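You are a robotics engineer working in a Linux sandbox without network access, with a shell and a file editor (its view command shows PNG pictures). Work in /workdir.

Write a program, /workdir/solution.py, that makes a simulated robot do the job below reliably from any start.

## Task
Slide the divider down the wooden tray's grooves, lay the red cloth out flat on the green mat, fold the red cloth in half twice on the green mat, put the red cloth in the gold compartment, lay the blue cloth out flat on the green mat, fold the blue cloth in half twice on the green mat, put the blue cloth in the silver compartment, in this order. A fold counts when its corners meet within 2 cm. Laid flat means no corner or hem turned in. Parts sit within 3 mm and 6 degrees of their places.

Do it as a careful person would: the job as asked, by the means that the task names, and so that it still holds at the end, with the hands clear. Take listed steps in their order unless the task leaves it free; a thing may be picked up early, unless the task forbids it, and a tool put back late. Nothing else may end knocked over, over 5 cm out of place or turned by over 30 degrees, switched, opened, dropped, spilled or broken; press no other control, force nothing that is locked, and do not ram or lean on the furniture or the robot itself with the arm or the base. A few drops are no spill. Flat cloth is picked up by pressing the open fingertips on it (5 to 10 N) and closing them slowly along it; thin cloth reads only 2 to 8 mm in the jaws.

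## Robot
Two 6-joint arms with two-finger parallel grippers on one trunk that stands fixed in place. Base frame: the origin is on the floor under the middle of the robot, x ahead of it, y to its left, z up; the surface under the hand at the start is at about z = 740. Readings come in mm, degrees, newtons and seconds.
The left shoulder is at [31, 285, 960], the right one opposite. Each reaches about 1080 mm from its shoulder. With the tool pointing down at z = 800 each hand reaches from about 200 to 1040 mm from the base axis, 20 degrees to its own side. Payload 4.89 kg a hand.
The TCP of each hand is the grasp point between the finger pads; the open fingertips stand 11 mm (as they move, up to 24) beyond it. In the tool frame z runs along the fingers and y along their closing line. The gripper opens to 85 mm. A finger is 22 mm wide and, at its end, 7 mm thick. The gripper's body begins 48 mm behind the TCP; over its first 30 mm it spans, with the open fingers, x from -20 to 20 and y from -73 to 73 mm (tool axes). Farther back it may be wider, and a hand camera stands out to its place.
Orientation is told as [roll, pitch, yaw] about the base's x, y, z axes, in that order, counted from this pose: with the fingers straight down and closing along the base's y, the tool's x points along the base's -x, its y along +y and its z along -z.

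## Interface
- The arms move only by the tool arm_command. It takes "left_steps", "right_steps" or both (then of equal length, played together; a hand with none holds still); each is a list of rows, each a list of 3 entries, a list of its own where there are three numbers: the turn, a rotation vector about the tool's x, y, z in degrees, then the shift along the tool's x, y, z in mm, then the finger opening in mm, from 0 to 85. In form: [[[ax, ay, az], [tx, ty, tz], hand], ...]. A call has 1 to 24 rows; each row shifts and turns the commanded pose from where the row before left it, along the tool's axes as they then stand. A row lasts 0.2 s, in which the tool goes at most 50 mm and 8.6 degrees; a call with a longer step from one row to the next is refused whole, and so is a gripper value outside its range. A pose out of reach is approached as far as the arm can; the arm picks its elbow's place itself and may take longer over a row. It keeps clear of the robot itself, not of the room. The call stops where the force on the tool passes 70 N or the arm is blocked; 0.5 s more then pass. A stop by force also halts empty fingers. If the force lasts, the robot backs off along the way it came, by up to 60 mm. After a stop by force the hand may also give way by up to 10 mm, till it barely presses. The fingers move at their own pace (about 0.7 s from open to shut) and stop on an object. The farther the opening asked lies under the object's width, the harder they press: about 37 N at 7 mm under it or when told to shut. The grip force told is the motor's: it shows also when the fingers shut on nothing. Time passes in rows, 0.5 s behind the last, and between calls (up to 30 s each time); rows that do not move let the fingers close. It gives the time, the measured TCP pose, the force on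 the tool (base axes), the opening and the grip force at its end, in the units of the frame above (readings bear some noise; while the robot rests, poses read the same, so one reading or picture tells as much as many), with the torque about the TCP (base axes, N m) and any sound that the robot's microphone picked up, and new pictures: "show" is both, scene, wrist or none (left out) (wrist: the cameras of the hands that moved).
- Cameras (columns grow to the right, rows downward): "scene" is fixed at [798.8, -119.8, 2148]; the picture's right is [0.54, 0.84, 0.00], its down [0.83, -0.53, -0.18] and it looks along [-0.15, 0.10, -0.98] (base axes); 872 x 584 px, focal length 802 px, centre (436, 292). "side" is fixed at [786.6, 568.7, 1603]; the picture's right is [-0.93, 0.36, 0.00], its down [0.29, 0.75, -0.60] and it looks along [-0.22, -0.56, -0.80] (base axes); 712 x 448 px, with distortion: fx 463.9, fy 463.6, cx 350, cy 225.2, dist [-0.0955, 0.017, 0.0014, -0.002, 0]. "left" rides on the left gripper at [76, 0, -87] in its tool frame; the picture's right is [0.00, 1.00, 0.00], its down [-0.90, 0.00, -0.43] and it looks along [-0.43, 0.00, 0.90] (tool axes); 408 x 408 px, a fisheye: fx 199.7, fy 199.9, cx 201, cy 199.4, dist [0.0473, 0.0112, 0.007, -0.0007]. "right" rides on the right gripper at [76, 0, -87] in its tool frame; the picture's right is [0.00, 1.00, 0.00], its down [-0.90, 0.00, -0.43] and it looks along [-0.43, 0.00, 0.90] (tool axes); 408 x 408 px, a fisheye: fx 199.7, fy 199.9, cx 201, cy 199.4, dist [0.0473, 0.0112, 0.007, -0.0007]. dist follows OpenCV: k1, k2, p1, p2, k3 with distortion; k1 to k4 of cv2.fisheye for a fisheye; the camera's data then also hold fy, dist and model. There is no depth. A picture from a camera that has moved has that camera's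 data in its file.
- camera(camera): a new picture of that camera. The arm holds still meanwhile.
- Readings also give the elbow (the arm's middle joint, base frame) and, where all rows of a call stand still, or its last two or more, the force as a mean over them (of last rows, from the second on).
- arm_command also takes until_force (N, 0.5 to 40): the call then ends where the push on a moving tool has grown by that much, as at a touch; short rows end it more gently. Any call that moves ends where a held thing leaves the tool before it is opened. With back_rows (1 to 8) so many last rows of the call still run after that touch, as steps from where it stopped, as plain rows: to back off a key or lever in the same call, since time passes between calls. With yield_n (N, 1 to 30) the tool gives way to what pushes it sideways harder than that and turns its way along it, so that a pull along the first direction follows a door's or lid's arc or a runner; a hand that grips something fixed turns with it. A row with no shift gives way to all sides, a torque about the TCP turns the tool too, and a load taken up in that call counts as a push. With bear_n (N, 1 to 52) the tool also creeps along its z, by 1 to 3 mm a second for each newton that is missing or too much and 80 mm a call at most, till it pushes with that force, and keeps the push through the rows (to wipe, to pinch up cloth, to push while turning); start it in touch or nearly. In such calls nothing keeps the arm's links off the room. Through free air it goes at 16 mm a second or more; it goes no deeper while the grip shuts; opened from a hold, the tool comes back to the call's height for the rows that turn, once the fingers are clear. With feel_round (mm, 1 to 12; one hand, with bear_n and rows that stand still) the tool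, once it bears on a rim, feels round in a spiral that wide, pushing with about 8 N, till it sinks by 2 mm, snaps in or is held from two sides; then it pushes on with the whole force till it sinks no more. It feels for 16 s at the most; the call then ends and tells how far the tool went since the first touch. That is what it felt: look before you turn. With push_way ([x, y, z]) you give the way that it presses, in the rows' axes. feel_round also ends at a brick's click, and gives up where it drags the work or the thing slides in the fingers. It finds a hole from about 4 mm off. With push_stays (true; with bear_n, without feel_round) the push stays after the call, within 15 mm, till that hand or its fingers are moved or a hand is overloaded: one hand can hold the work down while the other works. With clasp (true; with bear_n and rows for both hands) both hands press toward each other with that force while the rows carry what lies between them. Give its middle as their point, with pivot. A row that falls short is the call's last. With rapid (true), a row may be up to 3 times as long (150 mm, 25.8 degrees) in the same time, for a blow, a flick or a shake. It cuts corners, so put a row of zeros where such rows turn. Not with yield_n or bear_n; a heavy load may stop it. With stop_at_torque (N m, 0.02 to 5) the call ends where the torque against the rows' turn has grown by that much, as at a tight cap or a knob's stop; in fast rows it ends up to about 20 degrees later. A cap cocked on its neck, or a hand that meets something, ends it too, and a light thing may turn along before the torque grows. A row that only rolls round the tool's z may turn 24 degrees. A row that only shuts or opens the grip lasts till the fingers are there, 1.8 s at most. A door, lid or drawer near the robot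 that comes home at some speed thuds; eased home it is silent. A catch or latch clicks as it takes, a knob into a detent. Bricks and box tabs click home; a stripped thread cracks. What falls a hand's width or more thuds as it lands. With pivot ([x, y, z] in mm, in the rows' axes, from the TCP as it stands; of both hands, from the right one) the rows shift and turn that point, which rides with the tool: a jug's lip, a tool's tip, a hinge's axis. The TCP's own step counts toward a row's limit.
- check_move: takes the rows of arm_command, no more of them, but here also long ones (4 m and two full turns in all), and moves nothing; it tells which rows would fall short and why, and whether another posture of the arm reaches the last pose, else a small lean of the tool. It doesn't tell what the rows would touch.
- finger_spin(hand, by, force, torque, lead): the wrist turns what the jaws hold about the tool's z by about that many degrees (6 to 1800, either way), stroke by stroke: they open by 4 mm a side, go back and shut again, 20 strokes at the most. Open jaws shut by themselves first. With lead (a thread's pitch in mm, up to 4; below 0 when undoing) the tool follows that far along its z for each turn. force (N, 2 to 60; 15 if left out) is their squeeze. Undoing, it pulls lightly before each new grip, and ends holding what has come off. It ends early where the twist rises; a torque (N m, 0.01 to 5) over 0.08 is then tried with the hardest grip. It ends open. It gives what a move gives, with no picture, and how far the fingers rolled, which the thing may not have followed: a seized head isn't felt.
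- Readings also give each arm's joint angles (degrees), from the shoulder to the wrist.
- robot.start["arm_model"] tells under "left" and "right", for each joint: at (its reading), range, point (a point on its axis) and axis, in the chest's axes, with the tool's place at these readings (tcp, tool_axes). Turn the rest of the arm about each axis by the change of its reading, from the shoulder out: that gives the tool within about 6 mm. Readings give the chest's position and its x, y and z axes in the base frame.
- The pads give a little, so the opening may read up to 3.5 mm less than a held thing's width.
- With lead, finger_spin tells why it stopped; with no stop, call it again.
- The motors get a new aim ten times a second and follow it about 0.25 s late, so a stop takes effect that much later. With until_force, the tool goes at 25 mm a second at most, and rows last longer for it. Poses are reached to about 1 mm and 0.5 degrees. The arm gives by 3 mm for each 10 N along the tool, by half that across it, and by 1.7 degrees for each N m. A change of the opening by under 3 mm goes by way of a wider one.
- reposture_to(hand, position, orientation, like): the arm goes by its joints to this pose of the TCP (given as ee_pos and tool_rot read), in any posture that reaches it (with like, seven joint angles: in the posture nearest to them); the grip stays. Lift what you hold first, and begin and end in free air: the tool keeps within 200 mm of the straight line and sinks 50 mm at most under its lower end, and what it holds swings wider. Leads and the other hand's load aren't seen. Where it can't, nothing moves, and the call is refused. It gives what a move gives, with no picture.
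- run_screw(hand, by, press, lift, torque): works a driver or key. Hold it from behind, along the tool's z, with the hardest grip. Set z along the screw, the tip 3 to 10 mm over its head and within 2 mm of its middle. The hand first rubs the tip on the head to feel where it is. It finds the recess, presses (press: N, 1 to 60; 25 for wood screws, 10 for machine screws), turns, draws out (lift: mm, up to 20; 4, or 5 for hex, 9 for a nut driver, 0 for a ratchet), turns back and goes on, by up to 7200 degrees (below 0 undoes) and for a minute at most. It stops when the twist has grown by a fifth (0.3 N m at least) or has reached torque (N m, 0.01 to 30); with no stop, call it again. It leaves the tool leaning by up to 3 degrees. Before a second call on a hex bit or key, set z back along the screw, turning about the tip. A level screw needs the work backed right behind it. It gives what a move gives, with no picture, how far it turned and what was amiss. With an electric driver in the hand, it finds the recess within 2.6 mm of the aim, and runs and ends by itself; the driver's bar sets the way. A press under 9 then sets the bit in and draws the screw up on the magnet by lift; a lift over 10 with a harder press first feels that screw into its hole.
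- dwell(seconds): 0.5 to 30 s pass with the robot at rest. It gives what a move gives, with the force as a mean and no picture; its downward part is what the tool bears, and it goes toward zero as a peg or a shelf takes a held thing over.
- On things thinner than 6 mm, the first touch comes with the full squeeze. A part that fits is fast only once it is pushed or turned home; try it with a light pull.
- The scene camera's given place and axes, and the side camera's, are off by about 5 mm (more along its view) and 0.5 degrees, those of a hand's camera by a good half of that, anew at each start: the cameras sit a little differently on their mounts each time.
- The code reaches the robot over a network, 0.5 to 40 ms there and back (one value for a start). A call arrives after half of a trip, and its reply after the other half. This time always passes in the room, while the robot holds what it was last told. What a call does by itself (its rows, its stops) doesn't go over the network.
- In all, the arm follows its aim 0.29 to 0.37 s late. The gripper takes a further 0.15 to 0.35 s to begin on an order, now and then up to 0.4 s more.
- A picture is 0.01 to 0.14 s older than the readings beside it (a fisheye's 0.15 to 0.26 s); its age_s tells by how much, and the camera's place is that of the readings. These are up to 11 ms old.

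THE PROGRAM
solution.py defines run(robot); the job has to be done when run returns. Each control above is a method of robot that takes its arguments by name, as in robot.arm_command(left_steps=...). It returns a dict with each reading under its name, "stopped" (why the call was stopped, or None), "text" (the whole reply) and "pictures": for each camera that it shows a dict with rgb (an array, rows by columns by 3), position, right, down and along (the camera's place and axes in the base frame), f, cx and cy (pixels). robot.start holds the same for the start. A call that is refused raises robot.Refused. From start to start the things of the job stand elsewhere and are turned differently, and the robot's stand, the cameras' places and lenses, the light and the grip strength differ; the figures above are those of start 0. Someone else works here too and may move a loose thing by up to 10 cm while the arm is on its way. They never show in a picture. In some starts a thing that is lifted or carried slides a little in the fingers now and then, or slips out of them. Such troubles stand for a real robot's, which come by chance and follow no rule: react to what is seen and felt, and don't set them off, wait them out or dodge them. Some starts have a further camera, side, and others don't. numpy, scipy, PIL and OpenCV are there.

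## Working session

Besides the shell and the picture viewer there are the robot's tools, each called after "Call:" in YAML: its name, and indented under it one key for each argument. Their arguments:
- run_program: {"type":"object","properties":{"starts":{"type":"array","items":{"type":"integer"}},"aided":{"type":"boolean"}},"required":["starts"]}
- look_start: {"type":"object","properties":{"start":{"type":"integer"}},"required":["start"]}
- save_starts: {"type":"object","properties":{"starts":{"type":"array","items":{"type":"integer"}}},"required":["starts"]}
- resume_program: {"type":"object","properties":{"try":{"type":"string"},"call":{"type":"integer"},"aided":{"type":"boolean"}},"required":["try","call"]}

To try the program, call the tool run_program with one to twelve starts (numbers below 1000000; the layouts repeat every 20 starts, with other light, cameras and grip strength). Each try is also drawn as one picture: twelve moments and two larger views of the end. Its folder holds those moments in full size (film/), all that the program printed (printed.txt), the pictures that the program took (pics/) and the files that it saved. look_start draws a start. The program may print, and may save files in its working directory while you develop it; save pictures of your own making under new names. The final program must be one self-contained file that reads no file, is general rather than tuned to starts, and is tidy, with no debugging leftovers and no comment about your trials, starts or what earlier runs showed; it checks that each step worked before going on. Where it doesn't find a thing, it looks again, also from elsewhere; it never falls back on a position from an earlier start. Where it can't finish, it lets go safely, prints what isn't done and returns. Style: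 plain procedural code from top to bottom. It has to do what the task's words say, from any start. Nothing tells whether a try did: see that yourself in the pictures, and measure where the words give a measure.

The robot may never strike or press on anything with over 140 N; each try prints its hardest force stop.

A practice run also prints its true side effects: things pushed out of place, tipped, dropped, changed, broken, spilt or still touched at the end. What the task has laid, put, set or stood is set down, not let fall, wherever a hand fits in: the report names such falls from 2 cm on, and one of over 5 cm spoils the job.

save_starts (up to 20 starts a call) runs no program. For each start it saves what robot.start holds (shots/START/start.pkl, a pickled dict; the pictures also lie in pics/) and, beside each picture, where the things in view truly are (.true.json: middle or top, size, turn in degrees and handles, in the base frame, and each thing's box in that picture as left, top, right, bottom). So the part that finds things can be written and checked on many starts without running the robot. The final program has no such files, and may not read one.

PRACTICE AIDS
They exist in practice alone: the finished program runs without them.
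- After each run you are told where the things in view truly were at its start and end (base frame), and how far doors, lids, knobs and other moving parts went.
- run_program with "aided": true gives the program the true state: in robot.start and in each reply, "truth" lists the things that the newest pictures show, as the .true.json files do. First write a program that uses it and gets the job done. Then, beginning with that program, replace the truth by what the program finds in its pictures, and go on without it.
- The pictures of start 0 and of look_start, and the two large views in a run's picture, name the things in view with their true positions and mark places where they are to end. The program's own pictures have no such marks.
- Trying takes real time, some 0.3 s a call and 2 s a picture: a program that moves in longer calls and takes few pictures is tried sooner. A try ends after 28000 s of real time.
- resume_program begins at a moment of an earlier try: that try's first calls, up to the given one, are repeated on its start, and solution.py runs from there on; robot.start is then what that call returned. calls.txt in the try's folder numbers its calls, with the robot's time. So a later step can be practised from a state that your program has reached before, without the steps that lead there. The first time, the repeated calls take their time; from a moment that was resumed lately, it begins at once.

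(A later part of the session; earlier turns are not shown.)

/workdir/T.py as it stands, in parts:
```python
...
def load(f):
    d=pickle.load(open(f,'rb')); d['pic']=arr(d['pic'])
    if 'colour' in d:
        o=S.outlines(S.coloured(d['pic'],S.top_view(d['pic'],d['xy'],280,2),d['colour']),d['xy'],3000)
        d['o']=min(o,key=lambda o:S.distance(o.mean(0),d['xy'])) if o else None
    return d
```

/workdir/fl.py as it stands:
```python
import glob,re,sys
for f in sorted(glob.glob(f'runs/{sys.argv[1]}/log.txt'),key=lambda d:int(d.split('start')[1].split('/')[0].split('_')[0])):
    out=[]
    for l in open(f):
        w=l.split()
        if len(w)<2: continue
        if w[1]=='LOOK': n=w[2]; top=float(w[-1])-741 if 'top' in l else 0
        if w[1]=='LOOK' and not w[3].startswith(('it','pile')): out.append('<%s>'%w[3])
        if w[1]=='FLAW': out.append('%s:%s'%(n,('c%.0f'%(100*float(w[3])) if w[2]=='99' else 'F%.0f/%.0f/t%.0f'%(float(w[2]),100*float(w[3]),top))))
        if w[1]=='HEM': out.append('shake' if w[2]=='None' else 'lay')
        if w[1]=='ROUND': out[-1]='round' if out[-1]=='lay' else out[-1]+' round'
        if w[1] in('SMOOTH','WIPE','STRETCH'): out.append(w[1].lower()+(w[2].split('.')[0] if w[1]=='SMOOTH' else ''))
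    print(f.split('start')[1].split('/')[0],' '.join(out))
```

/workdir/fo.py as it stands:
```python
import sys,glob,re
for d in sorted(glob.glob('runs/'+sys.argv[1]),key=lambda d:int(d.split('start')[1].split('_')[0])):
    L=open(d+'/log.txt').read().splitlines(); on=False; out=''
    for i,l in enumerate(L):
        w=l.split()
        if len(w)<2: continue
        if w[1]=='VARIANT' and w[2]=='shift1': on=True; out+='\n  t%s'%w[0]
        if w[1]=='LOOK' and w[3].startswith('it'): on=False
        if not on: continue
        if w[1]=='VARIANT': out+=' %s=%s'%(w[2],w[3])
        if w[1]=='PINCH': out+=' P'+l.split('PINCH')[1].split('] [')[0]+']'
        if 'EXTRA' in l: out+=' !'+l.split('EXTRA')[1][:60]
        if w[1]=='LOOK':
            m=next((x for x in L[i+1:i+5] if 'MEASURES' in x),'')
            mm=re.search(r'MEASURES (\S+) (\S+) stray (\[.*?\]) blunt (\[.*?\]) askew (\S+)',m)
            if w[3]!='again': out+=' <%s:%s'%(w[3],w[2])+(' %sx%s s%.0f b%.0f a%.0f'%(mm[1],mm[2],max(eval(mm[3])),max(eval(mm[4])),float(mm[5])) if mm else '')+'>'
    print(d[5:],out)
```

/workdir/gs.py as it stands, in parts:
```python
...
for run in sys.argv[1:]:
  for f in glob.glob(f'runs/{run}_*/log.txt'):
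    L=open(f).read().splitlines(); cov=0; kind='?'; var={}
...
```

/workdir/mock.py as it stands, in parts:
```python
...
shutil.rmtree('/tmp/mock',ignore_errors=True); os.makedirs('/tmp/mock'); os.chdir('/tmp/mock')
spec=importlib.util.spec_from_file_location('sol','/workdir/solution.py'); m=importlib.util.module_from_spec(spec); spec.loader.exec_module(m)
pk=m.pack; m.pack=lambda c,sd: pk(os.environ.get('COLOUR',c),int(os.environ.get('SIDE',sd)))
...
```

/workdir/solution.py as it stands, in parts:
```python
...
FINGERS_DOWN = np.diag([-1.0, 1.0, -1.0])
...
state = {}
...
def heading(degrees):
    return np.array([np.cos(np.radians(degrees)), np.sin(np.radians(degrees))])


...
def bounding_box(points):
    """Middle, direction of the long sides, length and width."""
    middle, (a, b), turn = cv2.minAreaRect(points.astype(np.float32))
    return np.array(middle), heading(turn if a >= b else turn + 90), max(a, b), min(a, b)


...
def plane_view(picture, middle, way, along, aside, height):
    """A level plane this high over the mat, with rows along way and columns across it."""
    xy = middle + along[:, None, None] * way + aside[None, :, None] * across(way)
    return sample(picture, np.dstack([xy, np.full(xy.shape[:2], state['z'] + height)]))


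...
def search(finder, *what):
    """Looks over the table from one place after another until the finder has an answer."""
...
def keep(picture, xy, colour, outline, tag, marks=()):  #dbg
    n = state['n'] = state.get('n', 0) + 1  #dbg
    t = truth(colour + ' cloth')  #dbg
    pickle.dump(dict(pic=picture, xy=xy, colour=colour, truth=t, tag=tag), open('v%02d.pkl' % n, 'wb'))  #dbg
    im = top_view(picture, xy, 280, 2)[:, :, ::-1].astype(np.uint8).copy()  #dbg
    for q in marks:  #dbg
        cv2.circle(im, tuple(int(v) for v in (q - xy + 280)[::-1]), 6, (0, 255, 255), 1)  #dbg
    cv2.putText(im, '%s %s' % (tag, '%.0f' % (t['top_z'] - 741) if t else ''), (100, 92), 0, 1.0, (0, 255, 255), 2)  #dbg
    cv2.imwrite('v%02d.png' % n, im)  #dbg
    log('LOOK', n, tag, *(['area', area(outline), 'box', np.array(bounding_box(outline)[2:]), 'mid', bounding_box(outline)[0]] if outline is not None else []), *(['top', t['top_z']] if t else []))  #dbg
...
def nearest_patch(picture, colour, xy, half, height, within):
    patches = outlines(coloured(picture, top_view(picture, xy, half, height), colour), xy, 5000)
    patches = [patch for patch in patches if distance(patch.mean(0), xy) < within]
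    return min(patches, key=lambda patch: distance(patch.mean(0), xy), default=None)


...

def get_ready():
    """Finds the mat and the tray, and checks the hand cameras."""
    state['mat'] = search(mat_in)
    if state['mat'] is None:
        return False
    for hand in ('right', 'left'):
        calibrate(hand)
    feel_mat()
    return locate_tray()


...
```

```bash
cd /workdir; for r in 015 016; do echo == $r; python3 fl.py "${r}_*" | cut -c1-330; done
```

```text
== 015
0 2:c20 shake 3:c30 lay 4:c66 lay 5:c85 smooth75 6:F25/93/t17 lay 7:F23/91/t15 lay 8:c86 smooth75 9:F19/96/t20 lay 10:F19/93/t16 smooth75 11:F6/98/t9 <once> <after>
1 2:c20 shake 3:c52 lay 4:c48 lay 5:c36 lay 6:c85 smooth52 7:F29/92/t16 lay 8:F25/89/t16 smooth75 9:F17/95/t26 lay 10:F21/92/t17 smooth75 11:F5/98/t9 <once> <after> <after> <again> 16:c28 lay 17:c38 lay 18:F25/90/t25 smooth48 19:F5/97/t10 <once> <after>
2 2:c20 shake 3:c42 lay 4:c43 lay 5:c52 round 6:c52 lay 7:c52 lay 8:c39 lay 9:c56 round 10:c60 lay 11:F23/90/t23 smooth75 12:F9/97/t11 lay 13:F12/94/t14 smooth75 14:F8/98/t10 <once> <after> <again> <stowed> 20:c24 shake
3 2:c20 shake 3:c35 lay 4:c84 smooth30 5:c86 round 6:c86 lay 7:F8/96/t14 smooth75 8:F5/97/t13 <once> <after> <again> <again> <stowed> 15:c24 shake 16:c45 lay 17:F20/93/t15 smooth64 18:F8/99/t12 <once> <after> <again> <stowed>
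4 2:c20 shake 3:c42 shake 4:c46 lay 5:c74 round 6:c79 lay 7:c82 smooth75 8:F9/97/t10 lay 9:F15/94/t12 smooth75 10:F8/97/t10 <once> <after> <after> <again> 15:c29 lay 16:c57 lay 17:c86 smooth75 18:F13/95/t13 lay 19:F33/89/t21 smooth75 20:F11/96/t13 lay
5 2:c19 shake 3:c40 lay 4:c46 lay 5:c36 shake 6:c42 lay 7:c65 lay 8:c36 shake 9:c37 lay 10:c55 lay 11:c85 round 12:c85 lay 13:c47 shake 14:c46 shake 15:c62 round
6 2:c20 shake 3:c40 shake 4:c45 lay 5:c65 round 6:c69 lay 7:c72 lay 8:F30/90/t22 smooth44 9:F29/96/t15 round 10:F34/92/t15 lay 11:c32 lay 12:c32 shake 13:c29 lay 14:c29 lay 15:c55 shake 16:c55 lay 17:c70 round 18:c71 lay
7 2:c20 shake 3:c51 lay 4:c73 lay 5:F12/94/t18 smooth75 6:F12/97/t10 lay 7:F11/96/t14 smooth75 8:F6/98/t8 <once> <after> <after> <after> <again> <stowed> 16:c24 shake 18:c27 shake 20:c29 shake 21:c37 lay
8 2:c20 shake 3:c44 lay 4:c72 lay 5:F22/91/t17 smooth35 6:F11/96/t12 lay 7:c87 smooth75 8:F9/97/t11 lay 9:F12/94/t15 smooth75 10:F5/97/t10 <once> <after> <after> <after> 15:c45 lay 16:c46 lay 17:c42 shake 18:c44 lay 19:F15/94/t14 smooth47
9 2:c19 shake 3:c44 lay 4:c81 smooth50 5:c86 lay 6:F23/90/t19 smooth75 7:F6/97/t12 <once> <after> 10:c37 lay 11:c39 lay 12:c51 lay 13:c76 round 14:c79 lay 15:c84 smooth75 16:c87 lay 17:c80 smooth75 18:c87 lay
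10 2:c20 shake 3:c36 shake 4:c49 lay 5:c43 shake 6:c43 lay 7:c76 lay 8:F26/89/t20 smooth75 9:F8/97/t12 <once> <after> <again> 13:c27 lay 14:c62 round 15:c62 round 16:c62 lay 17:c86 smooth75 18:F8/96/t12 <once> <after> <again> <stowed>
13 2:c20 shake 3:c34 shake 4:c50 round 5:c52 shake 6:c62 round 7:c61 lay 8:c75 lay 9:c86 smooth75 10:F7/98/t11 <once> <after> <after> <again> <stowed> 17:c24 shake 19:c26 shake 20:c37 lay
== 016
0 2:c20 shake 3:c51 round 4:c51 lay 5:c51 lay 6:c86 smooth70 7:F25/95/t19 lay 8:F37/90/t21 smooth75 9:F5/97/t12 <once> <after> <again> <stowed> 15:c24 shake 16:c37 shake 17:c38 shake 18:c44 lay 19:c51 lay 20:F21/89/t20 smooth53 21:F10/94/t13 lay
1 2:c20 shake 3:c35 shake 4:c47 lay 5:F29/92/t20 smooth75 6:F32/98/t11 round 7:F30/96/t12 lay 8:F30/91/t21 lay 9:F29/91/t23 lay 10:c88 smooth75 11:F33/98/t9 round 12:F33/96/t13 lay 13:c87 smooth75 14:F33/97/t11 lay 15:F30/88/t25 smooth75 16:F32/98/t12 round 17:F30/97/t13 lay 18:F28/90/t25 smooth75 19:F32/98/t13 lay 20:F30/95/t14
2 2:c20 shake 3:c40 shake 4:c68 lay 5:c86 smooth63 6:F18/96/t27 lay 7:F18/94/t26 round 8:F24/93/t26 lay 9:c86 smooth75 10:F19/95/t12 lay 11:F18/90/t14 lay 12:F18/91/t15 round 13:F17/94/t14 lay 14:c86 round 15:F19/92/t14 lay 16:F18/93/t14 smooth75 17:F18/96/t9 lay 18:F18/92/t13 smooth75 19:F18/97/t9 lay 20:c85 smooth75
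3 2:c20 shake 3:c33 lay 4:c85 smooth54 5:F41/90/t19 lay 6:F7/96/t10 smooth75 7:F6/98/t9 <once> <after> <again> <stowed> 13:c24 shake 14:c42 lay 15:c44 lay 16:c45 lay 17:c48 lay 18:c63 shake 19:c46 lay
4 2:c20 shake 3:c38 shake 4:c45 lay 5:c64 round 6:c63 lay 7:c64 lay 8:c88 round 9:F32/92/t12 lay 10:F20/91/t21 smooth75 11:F7/98/t11 <once> <after> <again> <stowed> 17:c24 shake 18:c48 lay 19:c49 lay 20:c52 lay 21:c56 round
5 2:c19 shake 3:c31 shake 4:c36 lay 5:c53 lay 6:c74 lay 7:c74 lay 8:c73 lay 9:c69 lay 10:c65 lay 11:c65 shake 12:c30 shake 13:c31 shake 14:c19 shake 15:c25 lay
6 2:c20 shake 3:c43 lay 4:c84 smooth56 5:F29/91/t26 lay 6:F29/89/t21 smooth75 7:F5/99/t10 <once> <after> <again> <stowed> 13:c24 shake 15:c26 shake 16:c29 shake 17:c62 round 18:c62 lay 19:F22/90/t22 smooth75 20:F6/99/t11 <once> <after> <again> 24:c33 lay
7 2:c20 shake 3:c47 lay 4:c73 round 5:c72 lay 6:F11/94/t14 smooth75 7:F5/98/t11 <once> <after> <again> <stowed> 13:c25 shake 15:c26 shake 16:c28 lay 17:c28 lay 18:c34 lay 19:c64 lay 20:c87 smooth75 21:F28/96/t12 lay
8 2:c20 shake 3:c40 lay 4:c76 lay 5:F26/90/t19 smooth75 6:F8/97/t13 <once> <after> <again> <stowed> 12:c24 shake 13:c41 lay 14:c70 round 15:c69 lay 16:c87 smooth75 17:F8/100/t10 <once> <after> <again> <stowed> 23:c26 shake
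9 2:c19 shake 3:c42 lay 4:c52 lay 5:F8/96/t12 smooth75 6:F4/98/t11 <once> <after> <again> 10:c29 lay 11:c28 lay 12:c26 lay 13:c35 lay 14:c34 shake 15:c34 lay 16:c43 lay 17:c44 lay 18:c39 lay 19:c49 lay
10 2:c20 shake 3:c35 shake 4:c40 shake 5:c35 lay 6:c74 round 7:c79 lay 8:F24/89/t20 round 9:F30/89/t21 lay 10:c88 round 11:c81 lay 12:c86 lay 13:c88 smooth57 14:F14/96/t23 lay 15:F26/89/t23 smooth75 16:F13/98/t10 lay 17:c85 smooth75 18:F13/98/t12 round 19:F24/92/t19 lay
11 2:c20 shake 3:c38 lay 4:c81 smooth47 5:c85 lay 6:c76 lay 7:c81 smooth47 8:c86 lay 9:c82 round 10:c82 lay 11:c77 round 12:c81 lay 13:c74 lay 14:c76 lay 15:c73 lay 16:c76 lay 17:c76 lay 18:c84 smooth75 19:F12/94/t14 lay 20:c87 smooth75
```

```bash
cd /workdir; cat sq.py; python3 sq.py 019 7 250 8 3 26
```

```text
import sys,glob,cv2,numpy as np
# sq.py run starts size cols [lo hi]: sequences wrapped
run,starts,size,cols=sys.argv[1],sys.argv[2].split(','),int(sys.argv[3]),int(sys.argv[4])
lo=int(sys.argv[5]) if len(sys.argv)>5 else 0; hi=int(sys.argv[6]) if len(sys.argv)>6 else 999
ims=[]
for s in starts:
    fs=sorted(glob.glob(f'runs/{run}_start{s}/v*.png'),key=lambda f:int(f.split('/v')[-1][:-4]))[lo:hi]
    for f in fs:
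        im=cv2.resize(cv2.imread(f)[65:-85,75:-75],(size,size),interpolation=cv2.INTER_AREA)
        cv2.putText(im,s+':'+f.split('/v')[-1][:-4],(2,size-5),0,0.45,(0,255,255),1); ims.append(im)
    while len(ims)%cols: ims.append(np.zeros((size,size,3),np.uint8))
cv2.imwrite('pics/a.png',np.vstack([np.hstack(ims[i:i+cols]) for i in range(0,len(ims),cols)]))
```

View /workdir/pics/a.png

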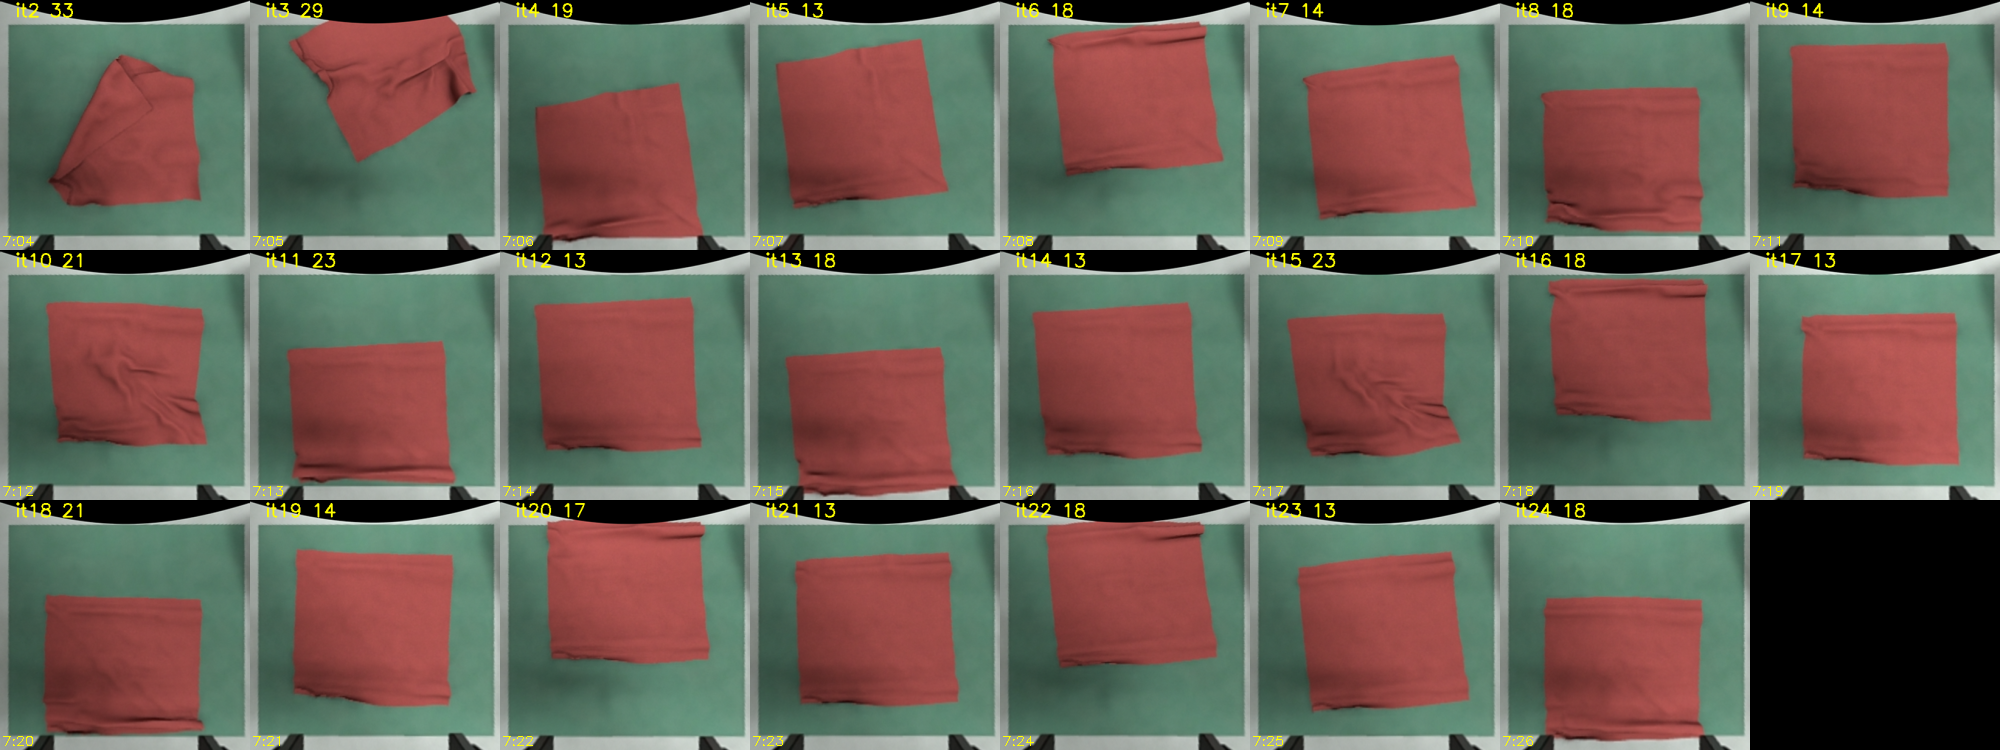

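```bash
cd /workdir; cat > cu.py <<'E'
import sys,pickle,cv2,numpy as np
exec(open('solution.py').read().split('def get_ready')[0])
# cu.py size cols run_start:n ...  : sharp top views
size,cols=int(sys.argv[1]),int(sys.argv[2]); ims=[]
state['z']=741.0; state['reply']={'clock':0}
def log(*a): pass
for a in sys.argv[3:]:
    r,ns=a.split(':')
    for n in ns.split(','):
        d=pickle.load(open(f'runs/{r}/v{int(n):02d}.pkl','rb')); pic=d['pic']
        o=nearest_patch(pic,d['colour'],d['xy'],280,2,160); m=bounding_box(o)[0]
        s=np.linspace(-160,160,size); im=plane_view(pic,m,heading(0),s,s,2)
        im=np.clip(im*230/np.percentile(im.max(2),99),0,255)[:,:,::-1].astype(np.uint8).copy()
        cv2.putText(im,r[-8:]+':'+n,(2,14),0,0.5,(0,255,255),1); ims.append(im)
while len(ims)%cols: ims.append(np.zeros((size,size,3),np.uint8))
cv2.imwrite('pics/a.png',np.vstack([np.hstack(ims[i:i+cols]) for i in range(0,len(ims),cols)]))
E
python3 cu.py 330 6 019_start1:18,19,20,21,23,25 019_start9:20,21,22,24,25,26 016_start1:4,5,6,7,11,14 016_start2:4,5,6,10,17,19
```

```text
(no output)
```

View /workdir/pics/a.png

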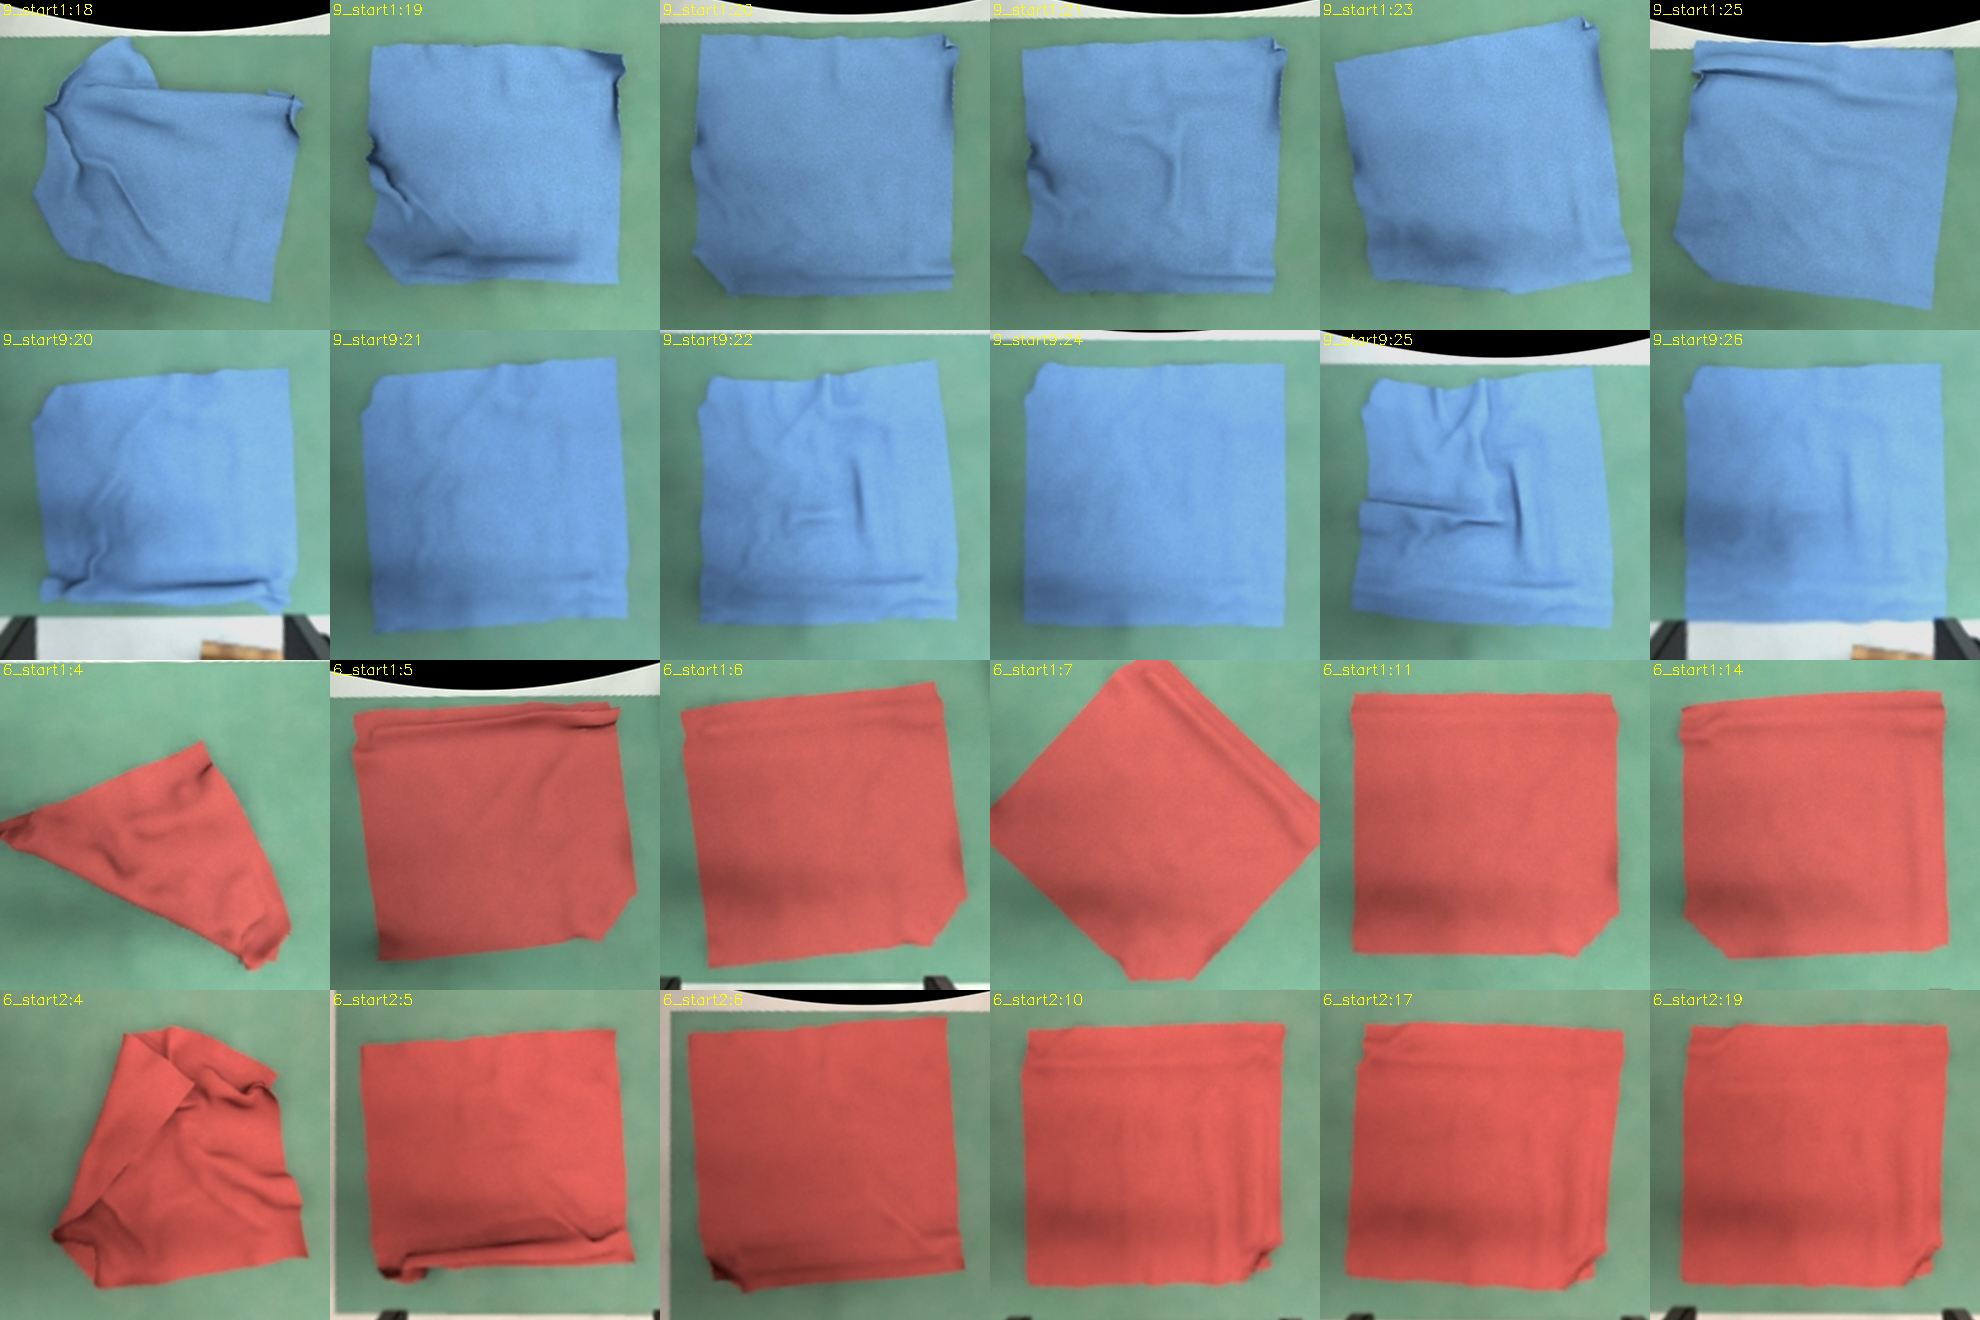

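```bash
cd /workdir; cat > ms.py <<'E'
import sys,pickle,cv2,numpy as np,glob,re
exec(open('solution.py').read().split('def get_ready')[0])
def log(*a): pass
state['z']=741.0
size=200; ims=[]; want=sys.argv[1]
for run in sys.argv[2:]:
  for f in sorted(glob.glob(f'runs/{run}_*/log.txt')):
    L=open(f).read().splitlines(); n=None; kind=None
    for i,l in enumerate(L):
        w=l.split()
        if len(w)<2: continue
        if w[1]=='LOOK': n=int(w[2]); kind=None
        if w[1]=='HEM': kind='shake' if w[2]=='None' else 'lay'
        if w[1]=='MOMENT': prev=L[i-1]; mom=l
        if w[1]=='PINCH' and '[' in l and kind:
            os_=eval(re.search(r'\[.*?\]',l)[0])
            hs=re.findall(r'\| (\w) e\[.*?\] p(\[.*?\]) r(\[.*?\]) f(\[.*?\]) o([\d.-]+)',prev)
            ms=eval(mom[mom.index('['):])
            for (h,p,r,fo,op),o,m in zip(hs,os_,ms):
                if (o<0.8)!=(want=='miss'): continue
                p=np.array(eval(p)); R=Rotation.from_euler('xyz',eval(r),degrees=True).as_matrix()@FINGERS_DOWN; op=float(op)
                d=pickle.load(open(f.replace('log.txt','v%02d.pkl'%n),'rb')); tip=p+R[:,2]*22
                s=np.linspace(-60,60,size); im=plane_view(d['pic'],tip[:2],heading(0),s,s,2)
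                im=np.clip(im*230/np.percentile(im.max(2),99),0,255)[:,:,::-1].astype(np.uint8).copy()
                for sg in (1,-1):
                    q=[(R[:2,0]*x+R[:2,1]*sg*y)*size/120+size/2 for x,y in ((-11,op/2),(11,op/2),(11,op/2+7),(-11,op/2+7))]
                    cv2.polylines(im,[np.array(q)[:,::-1].astype(np.int32)],True,(0,255,255),1)
                cv2.putText(im,'%s:%d %s %s z%.0f'%(f.split('/')[1].replace('_start','.')[1:],n,h,kind[0],tip[2]-741),(2,12),0,0.42,(0,255,255),1)
                cv2.putText(im,'o%.1f f%.0f m%.2f'%(o,m[1][2],np.dot(m[0],R[:,0])),(2,size-4),0,0.42,(0,255,255),1)
                ims.append(im)
cols=10; ims=ims[:60]
while len(ims)%cols: ims.append(np.zeros((size,size,3),np.uint8))
cv2.imwrite('pics/a.png',np.vstack([np.hstack(ims[i:i+cols]) for i in range(0,len(ims),cols)]))
E
python3 ms.py miss 019 016
```

```text
(no output)
```

View /workdir/pics/a.png

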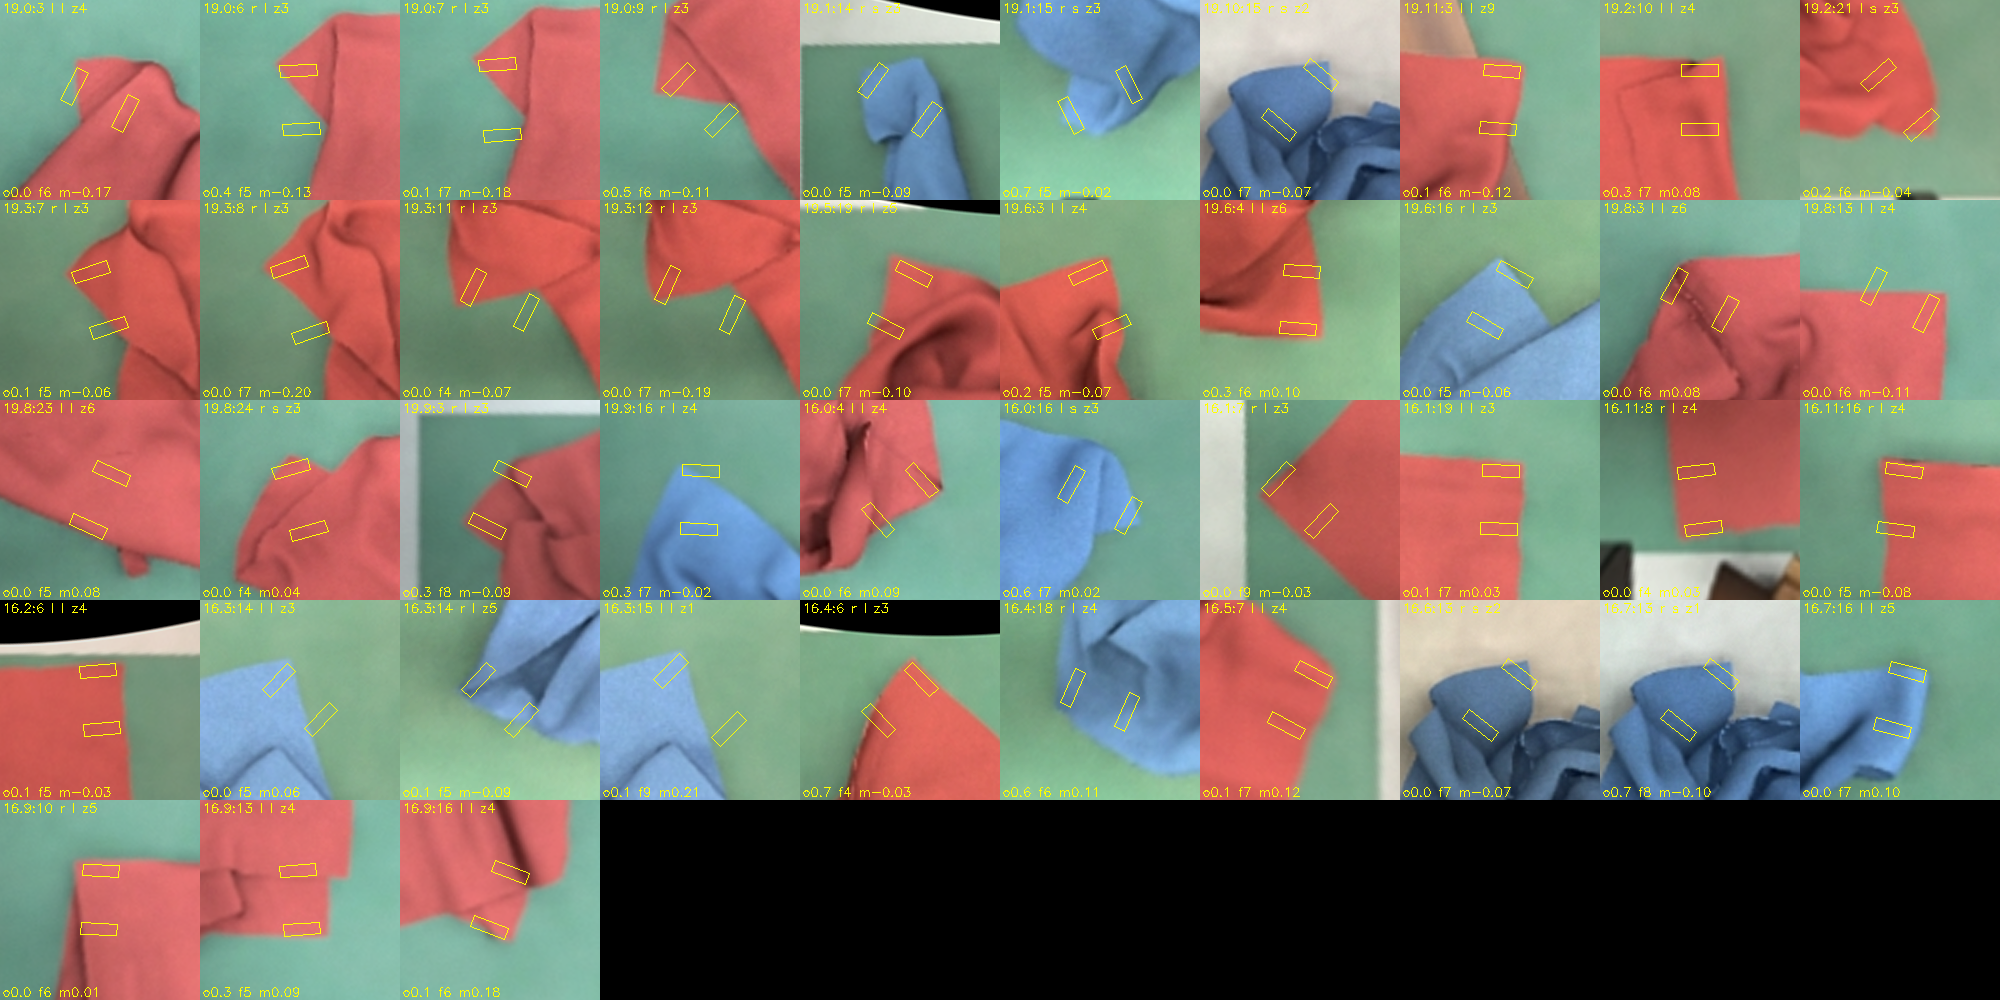

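```bash
cd /workdir; cat > ls.py <<'E'
import glob,re,sys
for run in sys.argv[1:]:
  tot=0;lost=0
  for f in sorted(glob.glob(f'runs/{run}_*/log.txt'),key=lambda f:int(re.search(r'start(\d+)',f)[1])):
    L=open(f).read().splitlines(); out=[]; held=None;n=0;kind=''
    for i,l in enumerate(L):
        w=l.split()
        if len(w)<2: continue
        if w[1]=='LOOK': n=int(w[2]); held=None; kind='fold'
        if w[1]=='HEM': kind='shake' if w[2]=='None' else 'lay'
        if w[1]=='PINCH' and '[' in l:
            o,g=[eval(x) for x in re.findall(r'\[.*?\]',l)[:2]]
            if min(o)>0.8: held=(o,g); k=0; tot+=1
        elif w[1]=='move' and held:
            k+=1
            hs=re.findall(r'\| (\w) e\[.*?\] p(\[.*?\]) r(\[.*?\]) f(\[.*?\]) o([\d.-]+) g(\d+)',l)
            if any(float(h[4])>11 for h in hs): held=None; continue
            for j,h in enumerate(hs):
                if float(h[4])<0.8 or 'left the tool' in l or (int(h[5])<1 and float(h[4])<2.3):
                    out.append('%d%s%s(o%.1f g%d m%d%s)'%(n,kind[0],h[0].upper(),held[0][j],held[1][j],k,'!' if 'left the tool' in l else '')); held=None; lost+=1; break
    print(f.split('/')[1],' '.join(out))
  print(run,lost,'/',tot)
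E
python3 ls.py 015 016 019
```

```text
015_start0 12fR(o1.3 g1 m1)
015_start1 3lL(o2.3 g3 m2) 4lL(o1.2 g1 m2) 20fL(o1.7 g21 m1!)
015_start2 3lL(o1.0 g1 m1!) 7lL(o2.5 g21 m1!)
015_start3 16lL(o1.6 g41 m4!)
015_start4 
015_start5 4lL(o2.8 g6 m2) 7lL(o0.9 g0 m1) 12lL(o2.0 g7 m2)
015_start6 10lL(o2.4 g5 m2!)
015_start7 16sR(o1.9 g0 m1)
015_start8 
015_start9 8fR(o0.9 g1 m1)
015_start10 4lL(o1.9 g0 m1)
015_start13 17sR(o1.6 g1 m1)
015 15 / 129
016_start0 
016_start1 
016_start2 
016_start3 
016_start4 
016_start5 
016_start6 
016_start7 
016_start8 
016_start9 18lL(o0.9 g39 m1)
016_start10 
016_start11 
016 1 / 134
019_start0 
019_start1 13lL(o3.3 g5 m2!)
019_start2 6lL(o2.0 g21 m1!)
019_start3 3lL(o4.5 g15 m1!)
019_start4 4lR(o0.9 g33 m2) 7lL(o2.0 g33 m2!) 11lL(o4.1 g6 m1!) 20fL(o1.1 g27 m2!)
019_start5 5lL(o2.1 g16 m1!) 11lL(o1.9 g22 m1!) 14sR(o2.2 g24 m1!) 15sR(o1.9 g20 m1!) 16sR(o1.9 g20 m1!) 17sL(o3.2 g8 m1!) 18sR(o3.1 g8 m1!) 20sR(o2.4 g17 m1!) 21sR(o3.0 g8 m1!) 23lL(o3.6 g11 m1!) 25sR(o1.9 g26 m2!)
019_start6 
019_start7 
019_start8 18lL(o2.0 g23 m1!) 20lL(o1.9 g8 m1!) 21lL(o2.4 g15 m3!)
019_start9 2sR(o1.7 g30 m1!)
019_start10 20lL(o2.1 g8 m1!) 23lL(o2.1 g14 m1!)
019_start11 14fL(o2.0 g30 m1!)
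019 25 / 150
```

```bash
cd /workdir; cat li.py; python3 fo.py '019_*' | cut -c1-260; python3 li.py 2>&1 | tail -3
```

```text
import sys,glob,pickle,cv2,numpy as np
ims=[]
for d in sorted(glob.glob('runs/'+sys.argv[1]),key=lambda d:int(d.split('start')[1].split('_')[0])):
    P=sorted(glob.glob(d+'/c*_pinched_left.png')); F=sorted(glob.glob(d+'/s*_lifted.pkl'))
    for p,f in zip(P,F):
        im=pickle.load(open(f,'rb'))['pic']['rgb'][160:310,126:276,::-1]
        im=cv2.resize((255*(im/255.)**0.65).astype(np.uint8),(290,290),interpolation=cv2.INTER_CUBIC)
        cv2.putText(im,d.split('start')[1],(2,16),0,0.6,(0,255,255),2)
        ims.append(np.hstack([cv2.resize(cv2.imread(p),(290,290))[:,40:250],im]))
while len(ims)%3: ims.append(ims[0]*0)
cv2.imwrite('pics/a.png',np.vstack([np.hstack(ims[i:i+3]) for i in range(0,len(ims),3)]))
019_start0 
  t312.1 shift1=0 P [1.8, 2.3] <once:13 125.6x253.2 s2 b5 a6> opening2=42 inset=-2 P [1.8, 1.2] <after:14 146.9x152.5 s21 b34 a87> P [1.9]
  t503.4 shift1=2 P [2.0, 1.8] <once:22 124.0x256.3 s3 b4 a2> opening2=42 inset=0 P [5.2, 2.4] <after:23 123.6x133.4 s2 b3 a4> opening3=28 P [1.9, 2.5] path=plumb <stowed:25>
019_start1 
  t170.9 shift1=0 P [2.0, 2.1] <once:7 124.6x257.2 s2 b4 a1> opening2=36 inset=0 P [1.7, 2.9] <after:8 131.6x141.8 s14 b15 a18> opening3=28 P [2.1, 3.0] path=plumb <stowed:10>
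019_start2 
  t478.8 shift1=2 P [2.0, 1.9] <once:18 124.6x254.6 s2 b3 a2> opening2=42 inset=-2 P [10.1, 2.3] <after:19 131.9x138.4 s18 b12 a17> P [1.5]
019_start3 
  t392.1 shift1=0 P [1.8, 1.7] <once:16 125.1x257.6 s2 b5 a2> opening2=42 inset=-2 P [2.2, 1.9] <after:17 127.0x132.3 s6 b7 a0> opening3=34 P [8.6, 2.3] path=plumb <stowed:19>
019_start4 
  t501.8 shift1=2 P [2.0, 1.8] <once:20 123.0x255.2 s2 b4 a1> opening2=42 inset=-2 P [1.1, 2.5] ! stopped in row 10 (left hand): the held thing left the tool <after:21 121.1x132.9 s10 b12 a10> opening3=34 P [2.3, 2.7] path=plumb <stowed:23>
019_start5 
019_start6 
  t360.8 shift1=0 P [1.5, 1.7] <once:10 123.8x254.1 s4 b5 a1> opening2=42 inset=-2 P [1.7, 2.1] <after:11 124.7x141.5 s12 b13 a8> opening3=28 P [1.7, 2.7] path=plumb <stowed:13>
019_start7 
019_start8 
  t242.7 shift1=2 P [1.9, 2.0] <once:10 124.2x254.3 s2 b4 a4> opening2=42 inset=0 P [1.4, 1.6] <after:11 132.9x143.1 s21 b24 a43> P [0.2]
019_start9 
  t243.5 shift1=2 P [2.1, 2.0] <once:10 124.6x254.4 s2 b5 a3> opening2=36 inset=0 P [2.9, 2.5] <after:11 126.4x129.6 s2 b5 a7> opening3=34 P [2.7, 2.4] path=rim <stowed:13>
019_start10 
  t230.3 shift1=0 P [2.2, 1.9] <once:10 124.6x255.1 s3 b5 a0> opening2=42 inset=-2 P [6.9, 1.9] <after:11 124.2x135.5 s12 b11 a16> opening3=34 P [8.1, 1.9] path=plumb <stowed:13>
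019_start11 
  t526.4 shift1=0 P [1.9, 2.0] <once:12 126.5x253.7 s3 b6 a2> opening2=42 inset=-2 P [1.7, 2.4] <after:13 126.0x127.8 s12 b12 a20> opening3=34 P [2.0, 7.3] ! stopped in row 4 (right hand): the held thing left the tool path=rim <stowed:15>
    for d in sorted(glob.glob('runs/'+sys.argv[1]),key=lambda d:int(d.split('start')[1].split('_')[0])):
                                      ~~~~~~~~^^^
IndexError: list index out of range
```

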